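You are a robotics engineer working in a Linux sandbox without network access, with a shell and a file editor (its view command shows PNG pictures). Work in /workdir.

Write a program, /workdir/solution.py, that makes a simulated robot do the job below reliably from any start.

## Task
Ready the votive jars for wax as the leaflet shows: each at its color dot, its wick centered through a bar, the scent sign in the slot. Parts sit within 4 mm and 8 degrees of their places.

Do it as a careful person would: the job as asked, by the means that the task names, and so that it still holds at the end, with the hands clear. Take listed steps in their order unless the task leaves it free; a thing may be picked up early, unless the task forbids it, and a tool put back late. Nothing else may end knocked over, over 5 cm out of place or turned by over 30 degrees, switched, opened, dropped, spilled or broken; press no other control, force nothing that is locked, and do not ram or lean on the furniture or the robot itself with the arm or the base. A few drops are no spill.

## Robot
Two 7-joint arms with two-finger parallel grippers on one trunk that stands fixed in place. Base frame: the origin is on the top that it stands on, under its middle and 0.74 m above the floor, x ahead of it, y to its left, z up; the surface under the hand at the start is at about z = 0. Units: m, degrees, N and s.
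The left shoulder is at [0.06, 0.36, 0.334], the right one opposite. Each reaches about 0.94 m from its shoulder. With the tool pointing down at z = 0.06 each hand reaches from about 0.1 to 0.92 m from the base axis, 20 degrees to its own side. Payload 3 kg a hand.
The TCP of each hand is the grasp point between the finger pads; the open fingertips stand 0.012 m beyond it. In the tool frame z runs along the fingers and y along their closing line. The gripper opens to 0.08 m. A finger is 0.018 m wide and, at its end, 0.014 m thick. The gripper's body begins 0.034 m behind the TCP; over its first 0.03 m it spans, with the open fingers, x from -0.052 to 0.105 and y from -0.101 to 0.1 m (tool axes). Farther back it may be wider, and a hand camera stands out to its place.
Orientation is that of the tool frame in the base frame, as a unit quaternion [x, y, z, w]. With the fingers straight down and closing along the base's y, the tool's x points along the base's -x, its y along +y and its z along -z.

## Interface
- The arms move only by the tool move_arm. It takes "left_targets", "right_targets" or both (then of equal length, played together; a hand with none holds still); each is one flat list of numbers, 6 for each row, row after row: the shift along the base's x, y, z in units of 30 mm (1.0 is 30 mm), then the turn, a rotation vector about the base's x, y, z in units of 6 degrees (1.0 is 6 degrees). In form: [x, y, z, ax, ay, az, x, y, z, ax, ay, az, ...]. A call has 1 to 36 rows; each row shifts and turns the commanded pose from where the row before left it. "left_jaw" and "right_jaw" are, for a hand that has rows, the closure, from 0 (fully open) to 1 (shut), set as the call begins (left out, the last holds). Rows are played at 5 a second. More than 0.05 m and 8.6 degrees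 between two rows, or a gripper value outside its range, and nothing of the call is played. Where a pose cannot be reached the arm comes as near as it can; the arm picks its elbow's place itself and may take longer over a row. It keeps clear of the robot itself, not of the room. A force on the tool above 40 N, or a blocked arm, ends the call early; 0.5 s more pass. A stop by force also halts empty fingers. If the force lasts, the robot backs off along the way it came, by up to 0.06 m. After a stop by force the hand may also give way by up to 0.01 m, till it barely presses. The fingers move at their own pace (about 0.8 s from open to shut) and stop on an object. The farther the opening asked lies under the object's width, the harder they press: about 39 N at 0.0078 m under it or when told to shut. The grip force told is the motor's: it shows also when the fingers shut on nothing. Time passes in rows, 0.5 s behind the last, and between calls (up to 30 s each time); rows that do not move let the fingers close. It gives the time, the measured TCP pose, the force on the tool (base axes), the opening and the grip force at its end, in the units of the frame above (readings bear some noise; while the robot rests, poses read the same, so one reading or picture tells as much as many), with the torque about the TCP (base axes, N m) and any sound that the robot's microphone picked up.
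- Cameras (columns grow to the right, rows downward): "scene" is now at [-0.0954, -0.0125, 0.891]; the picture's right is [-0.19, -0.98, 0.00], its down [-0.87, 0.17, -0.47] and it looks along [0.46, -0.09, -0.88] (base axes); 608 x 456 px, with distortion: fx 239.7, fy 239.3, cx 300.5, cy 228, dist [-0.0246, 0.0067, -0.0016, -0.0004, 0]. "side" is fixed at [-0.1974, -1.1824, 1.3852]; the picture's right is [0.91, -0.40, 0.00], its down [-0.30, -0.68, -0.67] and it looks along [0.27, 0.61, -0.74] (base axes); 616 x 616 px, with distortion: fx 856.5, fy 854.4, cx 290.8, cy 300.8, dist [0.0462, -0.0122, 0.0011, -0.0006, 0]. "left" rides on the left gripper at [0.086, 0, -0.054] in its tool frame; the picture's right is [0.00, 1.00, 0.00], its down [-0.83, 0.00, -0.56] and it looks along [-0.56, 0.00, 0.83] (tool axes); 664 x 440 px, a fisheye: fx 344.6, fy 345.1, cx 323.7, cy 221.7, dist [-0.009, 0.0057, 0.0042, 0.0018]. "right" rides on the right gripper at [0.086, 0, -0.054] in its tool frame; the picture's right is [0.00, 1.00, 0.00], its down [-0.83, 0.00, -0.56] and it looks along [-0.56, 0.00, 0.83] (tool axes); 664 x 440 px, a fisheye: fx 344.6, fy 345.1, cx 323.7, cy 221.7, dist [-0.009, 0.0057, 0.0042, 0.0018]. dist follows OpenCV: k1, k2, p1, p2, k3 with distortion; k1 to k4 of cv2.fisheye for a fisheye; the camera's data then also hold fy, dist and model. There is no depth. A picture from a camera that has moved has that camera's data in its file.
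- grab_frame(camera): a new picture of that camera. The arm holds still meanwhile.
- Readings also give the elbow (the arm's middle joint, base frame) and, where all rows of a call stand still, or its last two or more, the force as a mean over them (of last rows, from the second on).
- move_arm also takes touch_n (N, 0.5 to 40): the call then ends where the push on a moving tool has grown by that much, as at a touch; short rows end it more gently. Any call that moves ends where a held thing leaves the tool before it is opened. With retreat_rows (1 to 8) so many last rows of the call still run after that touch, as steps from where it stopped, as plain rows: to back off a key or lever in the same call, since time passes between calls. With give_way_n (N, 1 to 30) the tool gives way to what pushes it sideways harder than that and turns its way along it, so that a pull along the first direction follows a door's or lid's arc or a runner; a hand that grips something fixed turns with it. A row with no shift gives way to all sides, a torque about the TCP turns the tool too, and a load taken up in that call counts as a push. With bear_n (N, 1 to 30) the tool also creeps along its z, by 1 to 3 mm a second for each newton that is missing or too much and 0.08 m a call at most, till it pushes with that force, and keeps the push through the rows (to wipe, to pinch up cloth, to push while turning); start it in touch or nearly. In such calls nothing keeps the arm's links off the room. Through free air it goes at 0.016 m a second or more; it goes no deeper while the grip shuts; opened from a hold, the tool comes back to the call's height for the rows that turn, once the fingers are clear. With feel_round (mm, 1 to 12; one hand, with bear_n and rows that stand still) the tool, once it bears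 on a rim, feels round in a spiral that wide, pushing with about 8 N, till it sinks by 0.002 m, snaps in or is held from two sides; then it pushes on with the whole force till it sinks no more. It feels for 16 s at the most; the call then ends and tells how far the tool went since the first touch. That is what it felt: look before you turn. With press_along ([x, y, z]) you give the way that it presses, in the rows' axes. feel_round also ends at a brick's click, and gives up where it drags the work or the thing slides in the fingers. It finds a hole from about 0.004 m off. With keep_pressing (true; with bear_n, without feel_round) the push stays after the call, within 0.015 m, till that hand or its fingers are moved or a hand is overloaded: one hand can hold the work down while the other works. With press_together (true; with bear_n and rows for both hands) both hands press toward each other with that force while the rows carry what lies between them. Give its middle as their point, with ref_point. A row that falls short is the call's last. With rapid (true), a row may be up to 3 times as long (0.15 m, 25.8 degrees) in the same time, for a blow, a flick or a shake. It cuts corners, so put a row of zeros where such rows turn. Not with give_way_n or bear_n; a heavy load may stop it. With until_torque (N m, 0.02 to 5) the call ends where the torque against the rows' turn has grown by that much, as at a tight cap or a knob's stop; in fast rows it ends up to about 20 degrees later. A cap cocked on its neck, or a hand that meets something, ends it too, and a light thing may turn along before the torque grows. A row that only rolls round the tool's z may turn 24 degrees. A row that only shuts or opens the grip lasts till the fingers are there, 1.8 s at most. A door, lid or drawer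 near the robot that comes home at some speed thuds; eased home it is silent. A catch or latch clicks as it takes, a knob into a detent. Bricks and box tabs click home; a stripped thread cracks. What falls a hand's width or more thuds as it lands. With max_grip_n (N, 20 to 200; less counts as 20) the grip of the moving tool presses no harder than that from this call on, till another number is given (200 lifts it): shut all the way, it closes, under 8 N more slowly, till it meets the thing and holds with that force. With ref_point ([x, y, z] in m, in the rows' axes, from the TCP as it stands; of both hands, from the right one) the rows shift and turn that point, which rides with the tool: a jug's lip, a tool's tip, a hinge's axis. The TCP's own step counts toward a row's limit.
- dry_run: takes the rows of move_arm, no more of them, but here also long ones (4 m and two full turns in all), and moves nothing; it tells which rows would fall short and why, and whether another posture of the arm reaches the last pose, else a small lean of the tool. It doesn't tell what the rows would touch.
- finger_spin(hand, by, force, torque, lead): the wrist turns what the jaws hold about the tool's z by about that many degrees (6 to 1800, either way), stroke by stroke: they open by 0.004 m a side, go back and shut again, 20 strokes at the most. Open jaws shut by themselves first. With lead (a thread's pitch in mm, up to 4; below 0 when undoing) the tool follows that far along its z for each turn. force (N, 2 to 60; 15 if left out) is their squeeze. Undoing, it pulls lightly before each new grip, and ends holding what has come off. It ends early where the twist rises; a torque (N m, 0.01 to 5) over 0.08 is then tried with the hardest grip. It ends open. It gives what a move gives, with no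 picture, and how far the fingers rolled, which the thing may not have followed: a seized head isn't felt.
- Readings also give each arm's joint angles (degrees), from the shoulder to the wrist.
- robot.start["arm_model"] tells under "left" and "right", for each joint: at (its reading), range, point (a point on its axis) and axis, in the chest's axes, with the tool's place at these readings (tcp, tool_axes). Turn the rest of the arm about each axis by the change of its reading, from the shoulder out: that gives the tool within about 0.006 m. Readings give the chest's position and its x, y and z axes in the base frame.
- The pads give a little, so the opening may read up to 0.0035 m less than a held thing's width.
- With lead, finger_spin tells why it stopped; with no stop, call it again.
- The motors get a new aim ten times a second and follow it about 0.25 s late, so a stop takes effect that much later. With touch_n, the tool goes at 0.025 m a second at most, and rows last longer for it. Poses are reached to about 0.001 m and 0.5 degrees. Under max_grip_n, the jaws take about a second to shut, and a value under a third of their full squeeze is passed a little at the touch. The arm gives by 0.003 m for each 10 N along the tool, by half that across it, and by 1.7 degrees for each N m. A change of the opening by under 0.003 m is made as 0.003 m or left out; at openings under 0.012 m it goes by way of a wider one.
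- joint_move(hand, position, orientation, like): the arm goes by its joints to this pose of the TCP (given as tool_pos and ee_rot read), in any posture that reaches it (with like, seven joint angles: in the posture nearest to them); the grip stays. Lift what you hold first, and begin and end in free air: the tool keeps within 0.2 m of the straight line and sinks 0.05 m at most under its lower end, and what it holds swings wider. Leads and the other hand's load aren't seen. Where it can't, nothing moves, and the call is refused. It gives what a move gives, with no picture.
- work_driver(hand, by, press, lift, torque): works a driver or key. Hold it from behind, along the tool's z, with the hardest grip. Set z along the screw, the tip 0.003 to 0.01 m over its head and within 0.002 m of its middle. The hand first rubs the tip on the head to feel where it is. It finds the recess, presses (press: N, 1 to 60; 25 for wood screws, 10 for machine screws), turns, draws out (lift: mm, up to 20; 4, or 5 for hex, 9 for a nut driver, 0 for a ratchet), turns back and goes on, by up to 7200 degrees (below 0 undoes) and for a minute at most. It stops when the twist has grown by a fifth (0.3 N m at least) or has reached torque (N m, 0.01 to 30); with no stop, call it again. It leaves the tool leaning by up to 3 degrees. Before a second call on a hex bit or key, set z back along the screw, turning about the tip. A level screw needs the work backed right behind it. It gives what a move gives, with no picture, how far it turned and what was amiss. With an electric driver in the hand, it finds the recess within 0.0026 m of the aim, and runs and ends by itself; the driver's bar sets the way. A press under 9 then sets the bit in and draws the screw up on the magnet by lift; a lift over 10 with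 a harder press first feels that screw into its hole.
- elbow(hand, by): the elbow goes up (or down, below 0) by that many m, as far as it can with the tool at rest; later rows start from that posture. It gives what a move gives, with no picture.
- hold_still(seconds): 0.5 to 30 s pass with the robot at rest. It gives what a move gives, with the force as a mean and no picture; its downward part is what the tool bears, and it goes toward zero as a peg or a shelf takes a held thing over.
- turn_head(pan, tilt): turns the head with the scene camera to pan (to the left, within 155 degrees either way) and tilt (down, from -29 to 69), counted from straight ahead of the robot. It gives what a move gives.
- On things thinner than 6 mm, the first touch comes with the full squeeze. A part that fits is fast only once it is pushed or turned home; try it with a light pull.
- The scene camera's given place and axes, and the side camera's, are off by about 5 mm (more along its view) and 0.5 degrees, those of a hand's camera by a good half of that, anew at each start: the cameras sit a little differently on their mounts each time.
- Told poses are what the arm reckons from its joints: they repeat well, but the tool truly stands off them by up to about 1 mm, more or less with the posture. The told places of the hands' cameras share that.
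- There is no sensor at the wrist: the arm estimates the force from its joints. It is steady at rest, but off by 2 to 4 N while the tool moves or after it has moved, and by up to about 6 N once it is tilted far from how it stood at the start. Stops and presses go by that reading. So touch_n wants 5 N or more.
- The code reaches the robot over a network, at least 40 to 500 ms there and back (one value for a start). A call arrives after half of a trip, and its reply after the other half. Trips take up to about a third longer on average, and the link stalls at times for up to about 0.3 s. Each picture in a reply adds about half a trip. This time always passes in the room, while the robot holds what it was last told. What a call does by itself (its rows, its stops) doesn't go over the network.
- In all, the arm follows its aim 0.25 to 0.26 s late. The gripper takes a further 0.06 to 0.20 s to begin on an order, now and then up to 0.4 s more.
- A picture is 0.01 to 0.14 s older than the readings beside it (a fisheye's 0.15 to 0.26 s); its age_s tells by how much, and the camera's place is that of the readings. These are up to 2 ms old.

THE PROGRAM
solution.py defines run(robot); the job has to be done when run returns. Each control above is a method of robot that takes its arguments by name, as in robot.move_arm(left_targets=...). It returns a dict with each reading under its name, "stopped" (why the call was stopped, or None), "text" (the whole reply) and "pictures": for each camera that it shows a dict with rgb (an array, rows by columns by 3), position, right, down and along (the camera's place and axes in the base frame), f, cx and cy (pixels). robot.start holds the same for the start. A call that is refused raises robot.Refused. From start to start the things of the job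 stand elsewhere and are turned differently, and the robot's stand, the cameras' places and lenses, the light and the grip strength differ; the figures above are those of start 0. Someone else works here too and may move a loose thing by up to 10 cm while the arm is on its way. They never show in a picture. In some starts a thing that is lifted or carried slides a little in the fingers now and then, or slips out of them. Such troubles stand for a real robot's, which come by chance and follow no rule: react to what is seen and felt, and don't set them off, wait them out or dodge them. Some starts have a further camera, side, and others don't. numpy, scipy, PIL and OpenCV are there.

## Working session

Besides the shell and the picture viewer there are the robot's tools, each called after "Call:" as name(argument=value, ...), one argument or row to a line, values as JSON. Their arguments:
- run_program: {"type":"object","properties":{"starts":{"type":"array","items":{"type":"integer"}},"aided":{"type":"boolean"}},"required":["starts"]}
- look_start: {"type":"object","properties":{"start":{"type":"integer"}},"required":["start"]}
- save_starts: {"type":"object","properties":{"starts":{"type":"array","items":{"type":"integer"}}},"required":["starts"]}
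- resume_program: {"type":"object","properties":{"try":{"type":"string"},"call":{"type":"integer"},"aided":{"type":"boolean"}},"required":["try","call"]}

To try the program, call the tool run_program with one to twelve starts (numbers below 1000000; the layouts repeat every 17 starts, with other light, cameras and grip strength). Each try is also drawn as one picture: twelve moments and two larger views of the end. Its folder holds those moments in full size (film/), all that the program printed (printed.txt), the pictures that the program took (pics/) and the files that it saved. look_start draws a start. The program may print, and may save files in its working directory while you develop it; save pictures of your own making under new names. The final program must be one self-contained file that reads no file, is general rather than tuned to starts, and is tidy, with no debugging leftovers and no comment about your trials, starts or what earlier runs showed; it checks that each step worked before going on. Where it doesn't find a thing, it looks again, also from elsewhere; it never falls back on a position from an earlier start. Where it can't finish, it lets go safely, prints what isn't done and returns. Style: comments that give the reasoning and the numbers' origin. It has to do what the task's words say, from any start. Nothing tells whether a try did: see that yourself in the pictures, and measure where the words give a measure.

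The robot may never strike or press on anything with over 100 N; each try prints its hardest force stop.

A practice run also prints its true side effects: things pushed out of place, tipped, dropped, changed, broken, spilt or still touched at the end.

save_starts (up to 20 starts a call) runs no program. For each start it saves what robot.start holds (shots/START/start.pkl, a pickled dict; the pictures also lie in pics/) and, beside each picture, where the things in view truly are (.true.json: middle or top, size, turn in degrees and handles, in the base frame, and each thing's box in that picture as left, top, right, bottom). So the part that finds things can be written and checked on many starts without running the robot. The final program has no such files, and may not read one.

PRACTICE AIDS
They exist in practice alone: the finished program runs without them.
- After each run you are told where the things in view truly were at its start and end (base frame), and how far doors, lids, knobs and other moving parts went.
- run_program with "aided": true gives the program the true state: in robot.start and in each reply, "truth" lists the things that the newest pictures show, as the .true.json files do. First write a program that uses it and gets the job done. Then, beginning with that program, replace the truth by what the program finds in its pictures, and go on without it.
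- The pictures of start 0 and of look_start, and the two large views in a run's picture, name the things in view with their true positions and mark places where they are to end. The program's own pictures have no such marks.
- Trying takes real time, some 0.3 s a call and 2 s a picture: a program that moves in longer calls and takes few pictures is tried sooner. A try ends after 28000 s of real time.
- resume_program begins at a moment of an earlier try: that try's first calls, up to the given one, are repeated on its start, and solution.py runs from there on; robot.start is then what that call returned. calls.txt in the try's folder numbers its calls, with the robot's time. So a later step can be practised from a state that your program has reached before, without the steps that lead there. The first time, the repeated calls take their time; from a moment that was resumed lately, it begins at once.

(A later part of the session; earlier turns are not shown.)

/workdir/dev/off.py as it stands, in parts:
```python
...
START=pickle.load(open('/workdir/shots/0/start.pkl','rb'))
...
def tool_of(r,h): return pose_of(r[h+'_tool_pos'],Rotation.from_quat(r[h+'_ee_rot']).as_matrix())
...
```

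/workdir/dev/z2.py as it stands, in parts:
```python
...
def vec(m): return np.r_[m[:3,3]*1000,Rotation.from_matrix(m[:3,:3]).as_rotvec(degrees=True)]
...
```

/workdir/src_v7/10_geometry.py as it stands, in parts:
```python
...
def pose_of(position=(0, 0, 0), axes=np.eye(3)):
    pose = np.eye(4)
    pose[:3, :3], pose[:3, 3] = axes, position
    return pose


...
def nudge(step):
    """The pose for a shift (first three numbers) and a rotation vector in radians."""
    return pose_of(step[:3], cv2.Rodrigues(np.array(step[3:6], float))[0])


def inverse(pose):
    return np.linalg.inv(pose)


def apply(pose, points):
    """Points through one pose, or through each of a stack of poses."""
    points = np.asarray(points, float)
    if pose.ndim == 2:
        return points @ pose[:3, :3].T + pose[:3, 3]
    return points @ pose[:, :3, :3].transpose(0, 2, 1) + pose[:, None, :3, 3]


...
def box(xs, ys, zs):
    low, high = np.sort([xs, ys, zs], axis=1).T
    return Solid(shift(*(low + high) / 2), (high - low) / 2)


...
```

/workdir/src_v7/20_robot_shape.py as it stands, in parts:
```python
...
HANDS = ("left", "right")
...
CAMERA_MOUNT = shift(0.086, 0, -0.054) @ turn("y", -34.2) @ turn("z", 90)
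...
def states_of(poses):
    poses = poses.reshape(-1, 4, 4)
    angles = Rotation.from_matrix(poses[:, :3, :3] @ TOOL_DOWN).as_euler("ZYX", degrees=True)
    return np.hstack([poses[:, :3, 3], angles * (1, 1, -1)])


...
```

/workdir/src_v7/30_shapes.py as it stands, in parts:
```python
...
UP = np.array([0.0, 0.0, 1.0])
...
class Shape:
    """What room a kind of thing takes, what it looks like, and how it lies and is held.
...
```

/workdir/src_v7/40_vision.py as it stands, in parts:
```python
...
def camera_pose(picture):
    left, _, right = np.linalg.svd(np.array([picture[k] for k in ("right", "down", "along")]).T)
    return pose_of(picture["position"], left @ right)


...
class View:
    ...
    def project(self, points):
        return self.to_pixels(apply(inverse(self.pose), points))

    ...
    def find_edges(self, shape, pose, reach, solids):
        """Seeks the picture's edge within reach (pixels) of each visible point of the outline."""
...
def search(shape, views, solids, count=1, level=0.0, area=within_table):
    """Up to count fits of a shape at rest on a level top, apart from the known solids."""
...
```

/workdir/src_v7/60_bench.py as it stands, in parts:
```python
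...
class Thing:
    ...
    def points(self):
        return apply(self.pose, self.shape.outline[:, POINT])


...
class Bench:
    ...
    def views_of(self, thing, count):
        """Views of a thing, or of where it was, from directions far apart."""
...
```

```bash
cd /workdir/dev; cat off.py; echo ------; cat z2.py; echo ------; cat z3.py; echo ------; cat spy.py; echo -----; cat e7.py; ls ../runs | tail -40 | tr '\n' ' '
```

```text
# offline harness: loads the program's source and turns logs into Views
import glob, pickle, time, sys
exec(''.join(open(f).read() for f in sorted(glob.glob('/workdir/src/*.py'))))
from mont import mont
def note(*a): pass
np.set_printoptions(precision=3,suppress=True,linewidth=200)
START=pickle.load(open('/workdir/shots/0/start.pkl','rb'))
MODELS={h:ArmModel(START['arm_model'][h],START['chest position']) for h in HANDS}
def tool_of(r,h): return pose_of(r[h+'_tool_pos'],Rotation.from_quat(r[h+'_ee_rot']).as_matrix())
def views_of(run,first=(2,6),white=None):
    L=pickle.load(open(f'/workdir/runs/{run}/log.pkl','rb')); cams={h:Camera() for h in HANDS}; out=[None]*len(L)
    if white is not None:
        for c in cams.values(): c.white=np.array(white,np.float32)
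    for i in list(first)+[i for i in range(len(L)) if i not in first]:
        tag,h,p,r=L[i]
        if h not in HANDS: continue
        o=HANDS[1-HANDS.index(h)]
        sc=placed(HAND_BODY[:3]+fingers(r[h+'_opening']),tool_of(r,h),0.002)+MODELS[o].links(r[o+'_joint angles'])+placed(HAND_BODY+fingers(r[o+'_opening']),tool_of(r,o),0.002)+MODELS[h].links(r[h+'_joint angles'])[:7]+placed(MODELS[h].pedestal+MODELS[o].pedestal+HEAD_POST,np.eye(4),0.006)
        v=View(p,cams[h],sc); v.r=r; v.hand=h; v.tag=tag; out[i]=v
    return out,cams
def draw(v,things,solids=(),img=None,sc=1):
    im=cv2.resize(v.picture['rgb'][:,:,::-1].copy(),None,fx=sc,fy=sc,interpolation=cv2.INTER_CUBIC) if img is None else img
    for shape,pose in things:
        _,e,_=silhouette(shape.outline,(inverse(pose)@v.pose)[None,:3,3]); P=apply(pose,shape.outline[e,POINT])
        hid=v.hidden(P,v.screens+list(solids)+placed(shape.solids,pose,-0.0006))
        for (x,y),h in zip(v.project(P),hid):
            x,y=int(round((x+.5)*sc-.5)),int(round((y+.5)*sc-.5))
            if 0<=x<im.shape[1] and 0<=y<im.shape[0]: cv2.circle(im,(x,y),1 if sc>1 else 0,(255,0,0) if h else (255,0,255),-1)
    return im
def classes(v):
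    pal=dict(amber=(0,128,255),green=(0,255,0),blue=(255,0,0),tan=(0,255,255),pale=(255,255,255),dark=(255,0,255))
    im=sum(v.maps[k][...,None]*np.array(c) for k,c in pal.items())
    fr=cv2.resize(v.free.astype(np.float32),None,fx=4,fy=4)[:440,:664,None]
    return np.clip(im*(0.4+0.6*fr)+30*(1-fr),0,255).astype(np.uint8)
------
# calibration replayed from the logs, against a mount fitted to the true poses
from off import *
import re
KEYS={'tabbed':WICK,'wick bar':BAR,'scent sign':SIGN,'sign block':BLOCK,**{c:JARS[c] for c in COLOURS}}
def true_things(r):
    out=[]
    for t in r['truth']:
        for k,s in KEYS.items():
            if t['name'].startswith(k) and t['tilt']<1.5:
                mid=(0,0,0.007) if s is BAR else s.middle
                out.append((s,shift(*t['centre'])@turn('z',t['yaw'])@shift(*-np.array(mid))))
    return out
def true_mount(views,cam):
    total=np.zeros(7); spread=np.r_[0.5,[0.006]*3,np.radians([0.7]*3)]
    total[1:]=np.r_[cam.mount_error[:3,3],Rotation.from_matrix(cam.mount_error[:3,:3]).as_rotvec()]
    for reach in (6,4,3,2):
        found=[]
        for v in views:
            T=true_things(v.r)
            for s,p in T:
                if s in(WICK,) or norm(p[:3,3]-v.pose[:3,3])>0.4: continue
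                found.append((v,p,v.find_edges(s,p,reach,[x for s2,p2 in T if p2 is not p for x in placed(s2.solids,p2)])))
        for _ in range(3):
            M,b=np.diag(spread**-2.),-total/spread**2
            for v,p,e in found:
                local=apply(inverse(v.pose)@p,e.points); n=e.normals*(v.focal[0]/norm(local))[:,None]
                m=(n*local).sum(1)+total[0]; S=np.c_[np.ones(len(local)),-n,-np.cross(local,n)]
                w=1/(1+(m/(0.3*reach))**2)*np.minimum(1,(norm(local)/0.2)**2)
                M+=S.T@(S*w[:,None]); b-=S.T@(m*w)
            total+=np.linalg.solve(M,b); cam.mount_error=nudge(total[1:])
    return total
def tray_of(run):
    for l in open(f'/workdir/runs/{run}/notes.txt'):
        m=re.search(r'plan green jar .*-> \[ *(\S+) +(\S+) +0.01 ',l)
        if m: return shift(float(m.group(1)),float(m.group(2)))
def vec(m): return np.r_[m[:3,3]*1000,Rotation.from_matrix(m[:3,:3]).as_rotvec(degrees=True)]
if __name__=='__main__':
    np.set_printoptions(precision=2)
    res={}
    for run in sys.argv[1:]:
        L=pickle.load(open(f'/workdir/runs/{run}/log.pkl','rb'))
        first=[[i for i,l in enumerate(L) if l[1]==h][0] for h in HANDS]; del L
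        V,cams=views_of(run,first); n=int(re.search(r' p(\d+) ',open(f'/workdir/runs/{run}/notes.txt').readline()).group(1))+1
        for h in HANDS:
            own=[v for v in V[:n] if v.hand==h]
            fit=fit_outline(TRAY,tray_of(run),own,[],np.array([.01,.01,1e-5,.05,.05,3]),reaches=(10,7,4,3,2,2),camera=cams[h])
            a=vec(cams[h].mount_error); allv=[v for v in V if v.hand==h][:40]
            t=true_mount(allv,cams[h]); b=vec(cams[h].mount_error); res[run,h]=(b,t[0])
            print(run,h[0],len(own),len(allv),'cal',a,'diff',a-b,'bias',round(t[0],2),'tray',vec(fit.pose)[:3],flush=True)
        del V
    old=pickle.load(open('z2.pkl','rb')) if glob.glob('z2.pkl') else {}
    pickle.dump({**old,**res},open('z2.pkl','wb'))
------
# calibration with the tray's height pinned or loose; errors of fits started from the true poses
from z2 import *
np.set_printoptions(precision=1)
for run in sys.argv[1:]:
    L=pickle.load(open(f'/workdir/runs/{run}/log.pkl','rb'))
    first=[[i for i,l in enumerate(L) if l[1]==h][0] for h in HANDS]; del L
    V,cams=views_of(run,first); n=int(re.search(r' p(\d+) ',open(f'/workdir/runs/{run}/notes.txt').readline()).group(1))+1
    for zs in (3e-4,1e-5):
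        out=[]
        for h in HANDS:
            own=[v for v in V[:n] if v.hand==h]; cams[h].mount_error=np.eye(4)
            fit=fit_outline(TRAY,tray_of(run),own,[],np.array([.01,.01,zs,.05,.05,3]),reaches=(10,7,4,3,2,2),camera=cams[h])
            out+=[h[0],f'{fit.sharp:.2f}']
            E=[];S=[]
            for v in [v for v in V[n:] if v.hand==h][:24]:
                T=true_things(v.r)
                for s,p in T:
                    if norm(p[:3,3]-v.pose[:3,3])>0.22 or s is BLOCK: continue
                    f=fit_outline(s,p,[v],[x for s2,p2 in T if p2 is not p for x in placed(s2.solids,p2)],flat_slack(s,p,.0015,1.5),reaches=(6,4,3,2))
                    if is_sure(f): E.append((f.pose-p)[:3,3]*1000); S.append(f.sharp)
            if E: out+=['close',np.mean(E,0),'rms',np.sqrt(np.mean(np.square(E),0)),f'{np.mean(S):.2f}']
        wide=[v for h in HANDS for v in [v for v in V[:n] if v.hand==h][:4]]
        T={(s.name,*np.round(p[:2,3],2)):(s,p) for v in wide for s,p in true_things(v.r)}.values(); E=[]
        for s,p in T:
            f=fit_outline(s,p,wide,[x for s2,p2 in T if p2 is not p for x in placed(s2.solids,p2)],flat_slack(s,p,.004,8)); E.append((f.pose-p)[:3,3]*1000)
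        print(run[4:],zs,'wide',np.mean(E,0),*out,flush=True)
    del V
------


import pickle, time
class Spy:
    def __init__(s, robot): s.r=robot; s.start=robot.start; s.log=[]; s.last=robot.start; s.truth=[]; s.tag=''; s.calls=0; s.held=None; s.Refused=robot.Refused
    def watch(s,h):
        arm=JOB.bench.arms[HANDS.index(h)]
        if not arm.load: s.held=None; return
        key=KEYS.get(arm.load.shape.name,arm.load.shape.name.split()[0]); T=[t for t in s.truth if key in t['name']]
        if not T: note('TRUE load not in view'); return
        t=min(T,key=lambda t:norm(arm.pose[:3,3]-t['centre'])); q=apply(inverse(arm.pose),np.array(t['centre']))
        if s.held is not None and norm(q-s.held)>0.0018: note('TRUE slide',key,np.round(arm.pose[:3,:3]@(q-s.held)*1000,1),'tilt',t['tilt'],'at',np.array(t['centre']))
        s.held=q
    def __getattr__(s, name):
        f=getattr(s.r,name)
        def g(**kw):
            r=f(**kw); s.calls+=1
            if name=='grab_frame':
                s.truth=r.get('truth') or []
                s.log.append((s.tag,kw['camera'],r['pictures'][kw['camera']],dict({k:v for k,v in s.last.items() if k not in('pictures','text')},truth=s.truth)))
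                s.watch(kw['camera'])
            elif name!='dry_run': s.last=r
            return r
        return g
KEYS={'wick':'tabbed','bar':'wick bar','sign':'scent sign','oil tin':'tin','wax box':'soy','sign block':'block'}
def true_err(truth,shape,pose):
    key=KEYS.get(shape.name,shape.name.split()[0]); T=[t for t in truth if key in t['name']]
    if not T: return '(no truth)'
    c=apply(pose,(0.0965,0,.133) if shape is LEAFLET else (0,0,0.007) if shape is BAR else shape.middle); t=min(T,key=lambda t:norm(c-t['centre']))
    return f"err{np.round((c-t['centre'])*1000,1)}"+('' if shape.is_round else f" y{wrap(heading(pose[:3,0])-t['yaw'],90):.1f}")+f" t{angle_between(pose[:3,2],UP):.0f}/{t['tilt']}"
-----
SPY=None; NOTES=[]
def fmt(x):
    if isinstance(x,Thing): return x.shape.name+' '+true_err(SPY.truth,x.shape,x.pose)
    if isinstance(x,Fit): return f's{x.sharp:.2f}c{x.colour:.2f}n{x.points}'
    if isinstance(x,np.ndarray) and x.shape==(4,4): return str(np.round(np.r_[x[:3,3]*1000,Rotation.from_matrix(x[:3,:3]).as_rotvec(degrees=True)],1))
    if isinstance(x,np.ndarray): return str(np.round(x,4))
    return str(x)
def note(*a):
    NOTES.append(f"[{SPY.calls} p{len(SPY.log)-1} {SPY.last['clock']:.0f}s cpu{time.process_time():.0f}] "+' '.join(fmt(x) for x in a).replace('  ',' ').replace('  ',' '))
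    SPY.tag=str(a[0])
def run(robot):
    global SPY,JOB
    np.set_printoptions(suppress=True,linewidth=200)
    SPY=Spy(robot); JOB=job=Job(SPY)
    try:
        try: job.work()
        except Trouble as e: note('TROUBLE final',e)
        note('END',[s.name for s in job.open_seats()])
        job.stand_clear()
    finally:
        open('notes.txt','w').write('\n'.join(NOTES)+'\n')
        pickle.dump(SPY.log,open('log.pkl','wb'))
021_start15 021_start6 022_start15 023_start21 023_start22 023_start23 023_start24 023_start25 023_start26 023_start27 023_start32 024_start34 024_start35 024_start36 024_start37 024_start45 024_start46 025_start35 025_start37 026_start35 026_start37 027_start35 027_start37 028_start48 028_start50 028_start52 028_start55 028_start56 028_start57 029_start56 030_start50 030_start56 031_start57 031_start58 031_start59 031_start60 031_start61 031_start62 031_start63 031_start64 
```

```bash
cd /workdir/dev; cat > y1.py <<'EOF'
from z2 import *
res=pickle.load(open('z2.pkl','rb')); print(sorted(res))
ims=[]
for run in sys.argv[1:]:
    L=pickle.load(open(f'/workdir/runs/{run}/log.pkl','rb'))
    first=[[i for i,l in enumerate(L) if l[1]==h][0] for h in HANDS]; del L
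    V,cams=views_of(run,first)
    for h,i in zip(HANDS,first):
        v=V[i+1]; b=res[run,h][0]; cams[h].mount_error=nudge(np.r_[b[:3]/1000,np.radians(b[3:])])
        T=tool_of(v.r,h); sc=5; x0,y0=255,290
        im=cv2.resize(v.picture['rgb'][y0:y0+130,x0:x0+140,::-1].copy(),None,fx=sc,fy=sc,interpolation=cv2.INTER_CUBIC)
        P=[(x,y,z) for x in (0.009,) for y in (-0.014,-0.007,0,0.007,0.014) for z in (0.012,0.006,0,-0.006,-0.012)]
        for x,y in v.project(apply(T,P)): cv2.circle(im,(int((x-x0+.5)*sc),int((y-y0+.5)*sc)),2,(0,0,255),-1)
        ims.append(im); print(run,h,v.r[h+'_opening'])
cv2.imwrite('../v/m.png',np.vstack([np.hstack(ims[i:i+2]) for i in range(0,len(ims),2)]))
EOF
python3 y1.py 031_start60 031_start64
```

```text
[('023_start22', 'left'), ('023_start22', 'right'), ('023_start23', 'left'), ('023_start23', 'right'), ('023_start27', 'left'), ('023_start27', 'right'), ('024_start34', 'left'), ('024_start34', 'right'), ('024_start45', 'left'), ('024_start45', 'right'), ('028_start48', 'left'), ('028_start48', 'right'), ('028_start50', 'left'), ('028_start50', 'right'), ('028_start57', 'left'), ('028_start57', 'right'), ('031_start57', 'left'), ('031_start57', 'right'), ('031_start58', 'left'), ('031_start58', 'right'), ('031_start59', 'left'), ('031_start59', 'right'), ('031_start60', 'left'), ('031_start60', 'right'), ('031_start61', 'left'), ('031_start61', 'right'), ('031_start62', 'left'), ('031_start62', 'right'), ('031_start63', 'left'), ('031_start63', 'right'), ('031_start64', 'left'), ('031_start64', 'right')]
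031_start60 left 0.0
031_start60 right 0.0
031_start64 left 0.0
031_start64 right 0.0
```

View /workdir/v/m.png

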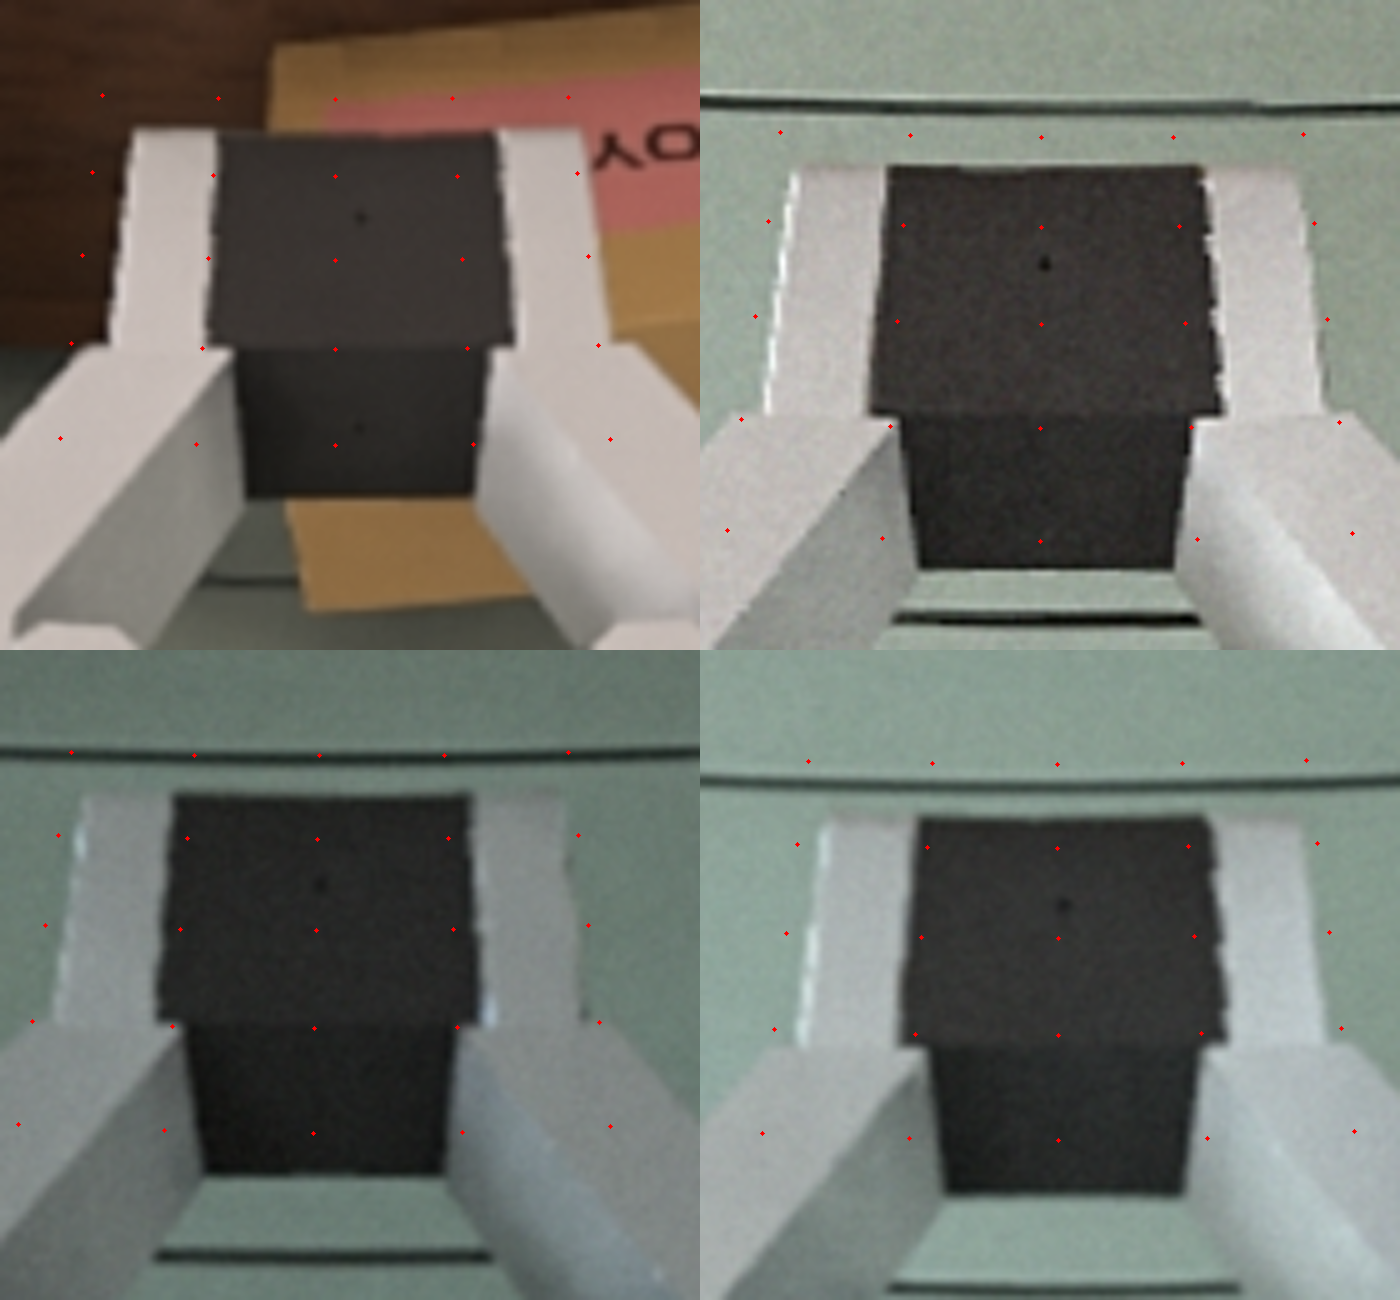

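```bash
cd /workdir/dev; cat > y2.py <<'EOF'
# keeps only the survey pictures of each logged run, for fast calibration experiments
from z2 import *
res=pickle.load(open('z2.pkl','rb')); out={}
for run in sorted({r for r,h in res}):
    L=pickle.load(open(f'/workdir/runs/{run}/log.pkl','rb'))
    n=int(re.search(r' p(\d+) ',open(f'/workdir/runs/{run}/notes.txt').readline()).group(1))+1
    import os; os.makedirs(f'/workdir/runs/s_{run}',exist_ok=True)
    pickle.dump(L[:n],open(f'/workdir/runs/s_{run}/log.pkl','wb')); print(run,n,len(L),[l[1][0] for l in L[:n]].count('l'))
EOF
python3 y2.py; df -h /workdir | tail -1
cat > y3.py <<'EOF'
from z2 import *
res=pickle.load(open('z2.pkl','rb'))
def pads(x=0.0088,y=0.008,tip=0.0095,back=-0.006):
    X,Y=np.eye(3)[:2]
    e=[((x,s*y,z),UP,X,0*UP,s*Y,0.002*UP) for s in (-1,1) for z in np.linspace(-0.004,0.007,8)]
    e+=[((x,yy,tip),Y,X,0*UP,UP,0.002*UP) for yy in np.linspace(-0.005,0.005,8)]
    e+=[((-x,yy,back),Y,X,0*UP,-X,0.002*UP) for yy in np.linspace(-0.005,0.005,8)]
    return Shape('pads','dark',[box((-0.001,0.001),(-0.001,0.001),(0,0.001))],[np.array(e,float)])
P=pads(); rows=[]
np.set_printoptions(precision=2)
for run in sorted({r for r,h in res}):
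    L=pickle.load(open(f'/workdir/runs/s_{run}/log.pkl','rb'))
    first=[[i for i,l in enumerate(L) if l[1]==h][0] for h in HANDS]
    V,cams=views_of('s_'+run,first)
    for h in HANDS:
        b=res[run,h][0]; cams[h].mount_error=nudge(np.r_[b[:3]/1000,np.radians(b[3:])]); G=[[],[],[],[]]
        for v in V:
            if v.hand!=h: continue
            v.screens=[]; T=tool_of(v.r,h)
            e=v.find_edges(P,T,10,[])
            g=np.where(e.points[:,1]<-0.007,0,np.where(e.points[:,1]>0.007,1,np.where(e.points[:,0]>0,2,3)))
            for k in range(4):
                if (g==k).any(): G[k].append(np.median(e.offsets[g==k]))
        m=np.array([np.median(g) for g in G]); rows.append(m)
        print(run,h[0],m,'sd',np.array([np.std(g) for g in G]),'side',round((m[1]-m[0])/2,2),'w',round((m[1]+m[0])/2,2),'up',round((m[2]-m[3])/2,2),'h',round((m[2]+m[3])/2,2),flush=True)
rows=np.array(rows); print(rows.mean(0),np.median(rows,0),rows.std(0))
EOF
python3 y3.py
```

```text
023_start22 15 70 7
023_start23 16 69 8
023_start27 16 69 8
024_start34 15 90 7
024_start45 16 69 8
028_start48 15 76 7
028_start50 16 74 8
028_start57 15 118 7
031_start57 15 73 7
031_start58 15 98 7
031_start59 16 78 8
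031_start60 15 122 7
031_start61 16 84 8
031_start62 15 80 7
031_start63 12 72 6
031_start64 16 69 8
/dev/vda        252G  8.9G   73G  11% /
023_start22 l [ 0.63  1.01  1.01 -2.95] sd [1.74 1.57 2.54 1.99] side 0.19 w 0.82 up 1.98 h -0.97
023_start22 r [ 1.08  1.28  1.51 -3.13] sd [1.96 1.85 1.38 1.06] side 0.1 w 1.18 up 2.32 h -0.81
023_start23 l [ 0.32  1.56  1.5  -2.35] sd [2.81 2.51 1.38 1.33] side 0.62 w 0.94 up 1.93 h -0.43
023_start23 r [-1.24  4.54  1.94 -2.91] sd [1.23 1.45 2.06 1.63] side 2.89 w 1.65 up 2.42 h -0.48
023_start27 l [-0.91  2.36 -1.24 -0.11] sd [2.9  3.08 1.47 0.99] side 1.63 w 0.73 up -0.56 h -0.67
023_start27 r [ 1.74  0.96  0.14 -1.04] sd [1.22 1.14 2.29 1.86] side -0.39 w 1.35 up 0.59 h -0.45
024_start34 l [ 4.14 -2.06  0.73 -1.33] sd [3.85 3.58 2.11 1.56] side -3.1 w 1.04 up 1.03 h -0.3
024_start34 r [-0.35  2.47  1.66 -2.32] sd [1.57 1.86 1.92 1.62] side 1.41 w 1.06 up 1.99 h -0.33
024_start45 l [ 0.97  1.13  2.72 -3.46] sd [1.65 1.76 3.27 2.89] side 0.08 w 1.05 up 3.09 h -0.37
024_start45 r [-0.41  1.73 -1.46 -0.57] sd [2.92 2.51 2.36 1.72] side 1.07 w 0.66 up -0.44 h -1.02
028_start48 l [-0.46  2.2  -0.4  -2.02] sd [1.39 1.19 2.88 2.18] side 1.33 w 0.87 up 0.81 h -1.21
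028_start48 r [ 0.37  1.4   0.7  -1.79] sd [2.08 1.83 1.41 0.92] side 0.51 w 0.88 up 1.25 h -0.55
028_start50 l [-0.56  2.61  0.4  -2.22] sd [2.23 2.55 2.06 1.47] side 1.58 w 1.02 up 1.31 h -0.91
028_start50 r [ 1.16  0.49 -1.95  0.58] sd [1.58 1.23 2.02 1.59] side -0.33 w 0.83 up -1.26 h -0.69
028_start57 l [ 0.08  1.73  0.05 -2.3 ] sd [2.45 2.29 1.87 1.3 ] side 0.83 w 0.9 up 1.18 h -1.12
028_start57 r [ 0.71  1.15  1.19 -2.46] sd [1.3  1.3  1.61 1.02] side 0.22 w 0.93 up 1.82 h -0.64
031_start57 l [-0.33  2.36 -0.3  -1.62] sd [2.29 2.21 1.68 0.95] side 1.34 w 1.01 up 0.66 h -0.96
031_start57 r [ 1.8   0.22  0.85 -2.2 ] sd [0.93 1.03 1.7  1.05] side -0.79 w 1.01 up 1.52 h -0.67
031_start58 l [ 0.42  1.51 -0.02 -0.97] sd [1.92 2.18 2.37 2.21] side 0.55 w 0.97 up 0.48 h -0.49
031_start58 r [ 2.43  0.69  2.5  -3.46] sd [1.59 1.54 1.56 0.83] side -0.87 w 1.56 up 2.98 h -0.48
031_start59 l [ 0.3   1.24  1.49 -3.28] sd [1.33 1.2  2.4  2.21] side 0.47 w 0.77 up 2.38 h -0.9
031_start59 r [ 0.1   2.12  0.28 -1.73] sd [1.58 1.75 1.05 0.83] side 1.01 w 1.11 up 1.01 h -0.73
031_start60 l [-3.38  5.1  -0.05 -0.98] sd [2.   1.79 2.96 2.29] side 4.24 w 0.86 up 0.46 h -0.52
031_start60 r [-0.    3.32  3.04 -3.56] sd [2.46 2.15 1.68 1.35] side 1.66 w 1.66 up 3.3 h -0.26
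031_start61 l [ 2.45 -1.16 -0.49 -1.41] sd [1.87 2.16 1.93 1.7 ] side -1.8 w 0.64 up 0.46 h -0.95
031_start61 r [-0.73  3.24  0.83 -1.4 ] sd [1.46 1.37 1.37 0.85] side 1.99 w 1.26 up 1.12 h -0.28
031_start62 l [ 0.49  0.88 -1.84 -0.22] sd [2.33 2.47 0.51 0.57] side 0.2 w 0.68 up -0.81 h -1.03
031_start62 r [ 1.71  0.92  1.81 -2.26] sd [0.97 1.07 1.02 1.05] side -0.4 w 1.32 up 2.03 h -0.23
031_start63 l [-1.34  2.69  3.28 -4.76] sd [0.9  0.97 1.6  1.5 ] side 2.01 w 0.68 up 4.02 h -0.74
031_start63 r [-0.21  2.02  1.18 -2.44] sd [1.32 1.29 1.3  0.8 ] side 1.12 w 0.9 up 1.81 h -0.63
031_start64 l [ 0.05  0.85 -1.37 -0.66] sd [3.16 2.94 2.19 2.15] side 0.4 w 0.45 up -0.36 h -1.01
031_start64 r [ 0.3   1.46 -0.96 -0.37] sd [2.37 2.5  2.28 1.75] side 0.58 w 0.88 up -0.29 h -0.66
[ 0.35  1.63  0.59 -1.93] [ 0.3   1.49  0.71 -2.11] [1.33 1.36 1.37 1.17]
```

```bash
cd /workdir/dev; cat > y4.py <<'EOF'
# told mounts, as the mean over all logged pictures
from z2 import *
res=pickle.load(open('z2.pkl','rb')); M={}
np.set_printoptions(precision=2)
for run in sorted({r for r,h in res}):
    L=pickle.load(open(f'/workdir/runs/{run}/log.pkl','rb'))
    for h in HANDS:
        D=np.array([vec(inverse(CAMERA_MOUNT)@inverse(tool_of(r,h))@camera_pose(p)) for t,hh,p,r in L if hh==h])
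        m=D.mean(0); M[run,h]=CAMERA_MOUNT@nudge(np.r_[m[:3]/1000,np.radians(m[3:])])
        print(run,h[0],len(D),m,D.std(0),'true',m+res[run,h][0])
pickle.dump(M,open('y4.pkl','wb'))
EOF
python3 y4.py | head -32; sed -i "s/v.screens=\[\]; T=tool_of(v.r,h)/v.screens=[]; T=v.told@inverse(M[run,h])/; s/^P=pads(); rows=\[\]/P=pads(); rows=[]; M=pickle.load(open('y4.pkl','rb'))/" y3.py; python3 y3.py
```

```text
023_start22 l 47 [-0.49 -0.56 -0.07 -0.02 -0.02  0.05] [0.5  0.61 0.34 0.05 0.06 0.05] true [-1.41 -2.38 -4.55  0.09 -0.06 -0.23]
023_start22 r 23 [-0.21  0.07 -1.45 -0.03 -0.01  0.07] [0.48 0.48 0.26 0.03 0.04 0.05] true [ 1.11  0.77 -3.3  -0.26 -0.11 -0.  ]
023_start23 l 56 [ 0.59 -0.46  0.01 -0.06 -0.02  0.  ] [0.73 0.6  0.25 0.06 0.06 0.05] true [ 3.26 -3.75 -0.74 -0.34 -0.05  0.07]
023_start23 r 13 [ 0.05  0.14 -1.57 -0.03  0.    0.03] [0.62 0.59 0.26 0.05 0.1  0.04] true [ 1.45  0.28  4.28 -0.22  0.09 -0.13]
023_start27 l 53 [ 0.42 -0.73 -0.06 -0.02  0.03 -0.06] [0.81 0.58 0.29 0.05 0.05 0.04] true [ 4.52  1.87 -2.7   0.07 -0.09  0.13]
023_start27 r 16 [ 0.37  0.19 -1.53 -0.04  0.04 -0.07] [0.37 0.59 0.27 0.05 0.04 0.05] true [-0.01 -0.83 -4.66 -0.08 -0.03  0.2 ]
024_start34 l 32 [-0.1   0.11  0.5  -0.03  0.    0.04] [0.91 0.53 0.44 0.05 0.05 0.04] true [-1.42  0.14 -4.7  -0.12 -0.04  0.29]
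024_start34 r 58 [-0.59  0.31 -1.77 -0.03 -0.03  0.02] [0.38 0.51 0.24 0.06 0.05 0.05] true [1.84 2.76 5.34 0.26 0.22 0.07]
024_start45 l 38 [-0.21 -0.79  0.12 -0.03 -0.03 -0.04] [0.42 0.69 0.48 0.06 0.07 0.07] true [-3.13 -1.16  5.6   0.14  0.31 -0.14]
024_start45 r 31 [-0.14 -0.24 -1.65 -0.   -0.03 -0.05] [0.55 0.43 0.19 0.06 0.07 0.05] true [ 1.64  0.45  8.69  0.01 -0.32  0.05]
028_start48 l 55 [-0.51 -0.43 -0.    0.03 -0.02 -0.03] [0.41 0.43 0.28 0.07 0.06 0.06] true [ 0.08 -1.51 -0.74  0.02  0.11 -0.47]
028_start48 r 21 [-0.16 -0.03 -1.27  0.03  0.03  0.  ] [0.44 0.33 0.16 0.06 0.06 0.04] true [ 1.81 -0.5  -1.22  0.05  0.23  0.28]
028_start50 l 28 [-0.11 -0.71  0.03 -0.    0.   -0.01] [0.65 0.5  0.31 0.04 0.04 0.05] true [ 1.45  1.63  1.8  -0.1  -0.33 -0.23]
028_start50 r 46 [ 0.   -0.16 -1.42 -0.01  0.02 -0.02] [0.35 0.56 0.25 0.06 0.05 0.04] true [-0.77  1.46  3.87  0.1   0.13 -0.18]
028_start57 l 47 [-0.71 -0.09  0.12  0.01  0.03  0.06] [0.65 0.5  0.2  0.06 0.06 0.05] true [ 0.05 -1.68  1.15 -0.16  0.14  0.21]
028_start57 r 71 [-0.5   0.46 -1.41 -0.03  0.05  0.05] [0.33 0.4  0.21 0.07 0.05 0.05] true [-0.98  0.81  6.17 -0.3   0.16  0.02]
031_start57 l 52 [-0.65 -0.12  0.1   0.    0.02  0.05] [0.68 0.48 0.21 0.07 0.05 0.05] true [ 0.16 -1.59  1.13 -0.16  0.13  0.22]
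031_start57 r 21 [-0.16  0.23 -1.46 -0.02  0.01  0.04] [0.37 0.6  0.33 0.07 0.06 0.05] true [-1.04  0.77  6.3  -0.27  0.24  0.05]
031_start58 l 55 [ 0.27  0.36  0.29  0.02 -0.01  0.02] [0.65 0.8  0.41 0.07 0.06 0.05] true [ 1.45 -0.65  1.65 -0.29 -0.04 -0.14]
031_start58 r 43 [-0.23  0.82 -1.36  0.    0.05  0.04] [0.4  0.54 0.34 0.07 0.06 0.04] true [-1.32 -1.94  3.35  0.22  0.23 -0.1 ]
031_start59 l 37 [ 0.46  0.01  0.02 -0.    0.02 -0.04] [0.34 0.68 0.57 0.05 0.06 0.05] true [-1.81 -0.11 -2.87 -0.44  0.17 -0.05]
031_start59 r 41 [ 0.07  0.79 -1.09 -0.01  0.03 -0.02] [0.47 0.35 0.33 0.05 0.04 0.04] true [ 1.02 -1.8  -1.34  0.09 -0.23  0.15]
031_start60 l 54 [-0.82 -0.3   0.06 -0.01 -0.04 -0.01] [0.42 0.54 0.35 0.05 0.05 0.05] true [-0.65  1.31 -2.32  0.14  0.29 -0.14]
031_start60 r 68 [-0.18  0.03 -1.52  0.02  0.01  0.01] [0.43 0.44 0.22 0.05 0.07 0.06] true [ 0.31  0.21  9.07 -0.57  0.14 -0.25]
031_start61 l 68 [ 0.27  0.38  0.22 -0.03 -0.03  0.02] [0.6  0.76 0.41 0.05 0.06 0.05] true [-1.06 -0.51 -2.76  0.07  0.01  0.27]
031_start61 r 16 [-0.05  0.78 -1.39  0.03 -0.03  0.01] [0.47 0.43 0.37 0.06 0.06 0.05] true [ 0.88 -1.09 -0.1  -0.02 -0.28  0.18]
031_start62 l 38 [-0.14  0.11  0.06 -0.02 -0.04  0.11] [0.71 0.37 0.25 0.04 0.06 0.05] true [ 0.24  0.19 -3.03 -0.16  0.1   0.2 ]
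031_start62 r 42 [-0.27  0.37 -1.15 -0.02 -0.02  0.11] [0.28 0.4  0.29 0.06 0.07 0.06] true [ 0.56  0.46  1.46 -0.32 -0.01  0.19]
031_start63 l 53 [ 0.46  0.13  0.05 -0.05  0.01 -0.1 ] [0.49 0.53 0.2  0.05 0.06 0.04] true [ 1.08 -2.92 -0.8  -0.4  -0.3  -0.34]
031_start63 r 19 [ 0.08  0.55 -1.05  0.01  0.01 -0.1 ] [0.47 0.4  0.25 0.07 0.07 0.04] true [ 1.42 -0.75 -5.03 -0.24  0.12 -0.04]
031_start64 l 56 [ 0.83 -0.36  0.12  0.01 -0.05  0.05] [0.62 0.77 0.37 0.05 0.06 0.05] true [ 1.89  0.82  3.57 -0.43 -0.2   0.25]
031_start64 r 13 [ 0.54  0.3  -1.67  0.02  0.01  0.04] [0.54 0.54 0.31 0.04 0.04 0.04] true [-0.52  0.55  3.14  0.18 -0.24  0.09]
023_start22 l [ 0.03  1.44 -0.05 -1.83] sd [0.1  0.12 0.32 0.05] side 0.7 w 0.74 up 0.89 h -0.94
023_start22 r [-0.07  2.18  1.54 -3.14] sd [0.18 0.02 0.55 0.06] side 1.12 w 1.05 up 2.34 h -0.8
023_start23 l [ 1.95 -0.    1.36 -2.79] sd [0.04 0.09 0.54 0.1 ] side -0.98 w 0.98 up 2.08 h -0.72
023_start23 r [ 0.01  3.05  2.02 -2.78] sd [0.2  0.07 0.38 0.1 ] side 1.52 w 1.53 up 2.4 h -0.38
023_start27 l [ 1.02  0.49 -1.15 -0.38] sd [0.03 0.13 0.82 0.15] side -0.26 w 0.75 up -0.38 h -0.76
023_start27 r [ 0.46  1.48 -0.64 -0.43] sd [0.15 0.04 0.63 0.04] side 0.51 w 0.97 up -0.1 h -0.54
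024_start34 l [-0.58  2.01 -0.12 -1.14] sd [0.15 0.07 0.71 0.26] side 1.3 w 0.71 up 0.51 h -0.63
024_start34 r [-0.23  2.86  1.55 -2.81] sd [0.27 0.02 0.75 0.07] side 1.55 w 1.31 up 2.18 h -0.63
024_start45 l [ 1.84  0.08  1.96 -3.23] sd [0.08 0.16 0.46 1.73] side -0.88 w 0.96 up 2.6 h -0.63
024_start45 r [-1.2   2.71 -0.64 -1.13] sd [0.23 0.06 0.55 0.12] side 1.96 w 0.75 up 0.24 h -0.89
028_start48 l [-0.32  1.87 -0.5  -1.17] sd [0.02 0.16 0.77 0.1 ] side 1.1 w 0.78 up 0.33 h -0.84
028_start48 r [-0.48  2.2  -0.03 -1.54] sd [0.22 0.1  0.69 0.06] side 1.34 w 0.86 up 0.75 h -0.79
028_start50 l [ 0.89  1.11  0.07 -2.39] sd [0.01 0.09 0.57 0.1 ] side 0.11 w 1.0 up 1.23 h -1.16
028_start50 r [ 0.34  1.38 -2.31  0.45] sd [0.26 0.05 0.75 0.09] side 0.52 w 0.86 up -1.38 h -0.93
028_start57 l [-0.57  2.47  0.49 -2.33] sd [0.07 0.13 0.82 0.11] side 1.52 w 0.95 up 1.41 h -0.92
028_start57 r [ 1.09  1.1   0.68 -2.03] sd [0.18 0.03 0.43 0.21] side 0.0 w 1.1 up 1.36 h -0.68
031_start57 l [-0.95  2.72  0.15 -2.08] sd [0.06 0.14 0.76 0.06] side 1.84 w 0.88 up 1.11 h -0.96
031_start57 r [ 0.93  1.27  1.22 -2.64] sd [0.17 0.02 0.41 0.16] side 0.17 w 1.1 up 1.93 h -0.71
031_start58 l [ 0.09  2.28  0.87 -2.23] sd [0.02 0.11 0.38 0.2 ] side 1.09 w 1.18 up 1.55 h -0.68
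031_start58 r [ 3.85 -1.17  1.65 -3.03] sd [0.2  0.08 0.56 0.09] side -2.51 w 1.34 up 2.34 h -0.69
031_start59 l [ 0.38  1.46  1.9  -3.33] sd [0.06 0.17 1.01 0.63] side 0.54 w 0.92 up 2.62 h -0.71
031_start59 r [ 1.32  0.58 -0.5  -1.13] sd [0.16 0.1  0.38 0.09] side -0.37 w 0.95 up 0.31 h -0.81
031_start60 l [-1.74  2.98 -1.57  0.02] sd [0.04 0.09 0.84 0.1 ] side 2.36 w 0.62 up -0.8 h -0.77
031_start60 r [-1.08  4.1   2.67 -3.19] sd [0.28 0.05 0.42 0.01] side 2.59 w 1.51 up 2.93 h -0.26
031_start61 l [ 1.8  -0.08 -0.36 -1.52] sd [0.05 0.11 0.21 0.02] side -0.94 w 0.86 up 0.58 h -0.94
031_start61 r [ 0.51  1.9   0.41 -1.38] sd [0.07 0.03 0.55 0.04] side 0.69 w 1.2 up 0.89 h -0.48
031_start62 l [-0.6   2.1  -1.12 -0.58] sd [0.1  0.17 0.35 0.06] side 1.35 w 0.75 up -0.27 h -0.85
031_start62 r [ 1.34  1.35  2.15 -3.14] sd [0.24 0.06 0.59 0.13] side 0.01 w 1.35 up 2.65 h -0.49
031_start63 l [-0.77  2.45  3.51 -5.  ] sd [0.06 0.19 0.11 0.05] side 1.61 w 0.84 up 4.25 h -0.75
031_start63 r [ 1.52  0.36  0.93 -2.61] sd [0.08 0.07 0.64 0.12] side -0.58 w 0.94 up 1.77 h -0.84
031_start64 l [ 0.4   1.11 -0.36 -1.43] sd [0.04 0.19 0.58 0.04] side 0.35 w 0.75 up 0.54 h -0.89
031_start64 r [ 0.84  0.98 -0.45 -1.17] sd [0.18 0.07 0.56 0.08] side 0.07 w 0.91 up 0.36 h -0.81
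[ 0.37  1.59  0.48 -1.97] [ 0.36  1.47  0.28 -2.06] [1.13 1.09 1.3  1.15]
```

```bash
cd /workdir/dev; cat > y5.py <<'EOF'
from z2 import *
np.set_printoptions(precision=2)
run=sys.argv[1]
L=pickle.load(open(f'/workdir/runs/{run}/log.pkl','rb'))
for h in HANDS:
  for i,(t,hh,p,r) in list(enumerate(L))[:44]:
    if hh!=h: continue
    T=tool_of(r,h); C=camera_pose(p); T2=C@inverse(CAMERA_MOUNT)
    print(i,h[0],str(t)[:6].ljust(6),np.round(states_of(T)[0]*[1000,1000,1000,1,1,1]),'world',(T2-T)[:3,3]*1000,'tool',vec(inverse(T)@T2))
for h in HANDS:
    S=START; T=tool_of(S,h); C=camera_pose(S['pictures'][h]); told=S['arm_model'][h]
    T3=pose_of(np.array(S['chest position'])+told['tcp'],Rotation.from_matrix(np.array(told['tool_axes']).T).as_matrix())
    print(h,vec(inverse(T)@C@inverse(CAMERA_MOUNT)),vec(inverse(T3)@C@inverse(CAMERA_MOUNT)),S['chest position'],told['tcp'])
EOF
python3 y5.py 031_start64
```

```text
8 l        [380.  -1. 348.  -0.  34.   0.] world [ 0.76  1.12 -0.14] tool [-0.7   1.12 -0.32 -0.02 -0.04  0.06]
9 l        [436. 467. 412.   0. -16.  -0.] world [ 0.3   0.77 -0.43] tool [-0.18  0.77  0.5   0.03 -0.    0.1 ]
10 l        [430. 413. 368.  -0.  14.   0.] world [ 0.54  1.29 -0.35] tool [-0.6   1.29  0.21  0.    0.03  0.03]
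11 l        [358. 360. 343.   0.  42.  -0.] world [ 0.69  0.67 -0.16] tool [-0.62  0.67 -0.35 -0.11  0.08  0.08]
12 l        [402.  40. 202.  11.  30.   0.] world [ 0.79  0.74 -0.07] tool [-0.83  0.57 -0.4  -0.05  0.05  0.1 ]
13 l        [320.  63. 205. -49.   0.  -0.] world [ 0.5   1.42 -0.4 ] tool [ 0.74  1.31  0.4  -0.    0.   -0.  ]
14 l        [ 331.  -22.  203. -108.   30.    0.] world [ 0.83  0.93 -0.22] tool [ 0.88  0.5   0.76 -0.04 -0.09  0.16]
15 l        [ 327.   26.  208. -169.   20.   -0.] world [ 0.69  1.5  -0.09] tool [ 0.87 -1.34  0.41  0.03 -0.06  0.14]
16 l plan   [454. 218.  99. -15.  15.   0.] world [ 0.3   1.45 -0.23] tool [ 0.02  1.48  0.23 -0.04 -0.05  0.06]
17 l refit  [444. 225.  50. -15.  15.  -0.] world [ 0.3   1.04 -0.43] tool [-0.14  1.08  0.42  0.01  0.05  0.13]
18 l held   [444. 225.  60. -15.  15.  -0.] world [ 0.48  1.05 -0.26] tool [-0.26  1.13  0.2  -0.   -0.05  0.13]
19 l load   [350.  29.  82. -15.  15.  -0.] world [ 0.41  1.38 -0.41] tool [-0.14  1.43  0.39 -0.05  0.03 -0.03]
20 l down   [362.  27. 108. -15.  15.  -0.] world [ 0.26  1.29 -0.13] tool [ 0.04  1.31  0.16 -0.02  0.03  0.06]
21 l plan   [350. 382.  96.  -0.  30.  -0.] world [ 0.19  1.14 -0.65] tool [-0.49  1.14  0.48  0.04  0.07 -0.01]
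22 l refit  [324. 383.  53.   0.  30.  -0.] world [ 0.55  0.98 -0.23] tool [-0.59  0.97 -0.07  0.03  0.05  0.07]
23 l held   [324. 383.  62.   0.  30.   0.] world [ 0.28  0.94 -0.36] tool [-0.43  0.94  0.17  0.   -0.02  0.02]
24 l load   [349. -70.  84. -15.  30.  -0.] world [ 0.22  1.01 -0.25] tool [-0.09  1.03  0.24  0.   -0.05  0.07]
25 l down   [373. -77. 106. -15.  30.  -0.] world [ 0.51  1.09 -0.57] tool [-0.47  1.18  0.39 -0.02  0.08  0.05]
26 l plan   [227. 131.  93. -60.  30.  -0.] world [ 0.72  0.94 -0.09] tool [0.35 1.1  0.31 0.06 0.11 0.05]
27 l refit  [215. 152.  50. -60.  30.   0.] world [ 0.53  1.17 -0.46] tool [ 0.42  1.04  0.77  0.03 -0.01  0.11]
28 l held   [215. 152.  60. -60.  30.  -0.] world [ 0.44  1.45 -0.29] tool [0.74 1.11 0.77 0.05 0.   0.06]
29 l load   [351. 128.  82.  15.  30.  -0.] world [ 0.46  1.29 -0.31] tool [-0.82  1.13 -0.12 -0.05  0.04  0.07]
30 l down   [375. 137. 103.  15.  31.  -0.] world [ 0.35  0.9  -0.47] tool [-0.74  0.78  0.12 -0.11 -0.04  0.06]
31 l plan   [122. -76. 130. -75.  15.   0.] world [ 0.52  1.13 -0.04] tool [ 0.92  0.79  0.28  0.09 -0.02  0.18]
32 l refit  [120. -63.  81. -75.  15.   0.] world [ 0.52  1.25 -0.22] tool [0.98 0.83 0.49 0.05 0.08 0.03]
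33 l held   [120. -63.  90. -75.  15.   0.] world [ 0.41  1.17 -0.44] tool [0.88 0.7  0.68 0.06 0.09 0.04]
34 l load   [349.  30. 163. -75.  16.  -0.] world [ 0.08  0.97 -0.28] tool [0.81 0.33 0.52 0.01 0.07 0.06]
35 l down   [350.  18. 144. -75.  16.  -1.] world [ 0.69  1.3  -0.18] tool [ 0.98  1.    0.48  0.12 -0.03  0.01]
36 l plan   [ 248. -216.  129.  -60.   15.    1.] world [ 0.5   1.09 -0.05] tool [ 0.66  0.98  0.22  0.09 -0.    0.08]
37 l refit  [ 243. -204.   81.  -60.   15.    0.] world [ 0.78  1.17 -0.17] tool [0.56 1.26 0.32 0.1  0.03 0.12]
38 l held   [ 243. -204.   91.  -60.   15.    0.] world [ 0.49  1.19 -0.68] tool [0.58 1.02 0.85 0.08 0.04 0.12]
39 l load   [349. -71. 162. -60.  15.  -0.] world [ 0.5   1.21 -0.27] tool [ 0.7   1.04  0.47 -0.03 -0.    0.12]
40 l down   [355. -82. 144. -60.  15.  -0.] world [ 0.48  1.4  -0.07] tool [ 0.92  1.11  0.32 -0.03 -0.    0.13]
41 l plan   [ 283. -351.  130.   30.   15.    0.] world [ 0.39  0.9  -0.43] tool [-0.87  0.58  0.21 -0.05 -0.01  0.04]
42 l refit  [ 270. -355.   81.   30.   15.    0.] world [ 0.5   1.12 -0.41] tool [-1.06  0.72  0.14 -0.05 -0.03  0.02]
43 l held   [ 270. -355.   90.   30.   15.    0.] world [ 0.61  1.05 -0.04] tool [-1.03  0.61 -0.23 -0.09 -0.04  0.04]
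0 r        [381.  -1. 345.  -0.  34.   0.] world [-0.19  0.83  1.95] tool [ 1.27  0.83 -1.5  -0.15  0.11  0.03]
1 r        [ 439. -468.  410.    0.  -16.    0.] world [0.02 0.81 1.65] tool [-0.47  0.81 -1.58 -0.03  0.    0.06]
2 r        [ 429. -416.  365.   -0.   14.    0.] world [-0.58  0.62  1.82] tool [ 0.99  0.61 -1.63 -0.08  0.03  0.05]
3 r        [ 358. -361.  341.   -0.   42.    0.] world [-0.36  0.68  1.54] tool [ 1.3   0.68 -0.91 -0.    0.02 -0.03]
4 r        [404.  26. 203.  -6.  30.  -0.] world [-0.13  0.94  1.54] tool [ 0.97  0.93 -1.21 -0.02  0.03  0.01]
5 r        [325.  -1. 206.  53.  -0.   0.] world [-0.3   0.73  1.61] tool [-0.41  0.67 -1.61  0.03  0.02  0.07]
6 r        [327.  82. 202. 113.  30.   0.] world [0.16 0.93 1.83] tool [ 0.25 -0.52 -1.97 -0.04 -0.05 -0.03]
7 r        [328.  36. 209. 174.  20.  -0.] world [-0.08  0.97  2.12] tool [ 0.55 -0.95 -2.06 -0.02 -0.02  0.11]
left [-0.1  -1.07  0.09 -0.09 -0.    0.03] [-0.1  -1.07  0.49 -0.07  0.01  0.04] [0.0001, 0.0001, 0.3341] [0.5811, -0.0325, -0.0884]
right [-0.39 -0.37 -1.38 -0.06  0.01  0.02] [-0.29 -0.37 -1.28 -0.07 -0.02  0.03] [0.0001, 0.0001, 0.3341] [0.3453, -0.4731, -0.0803]
```

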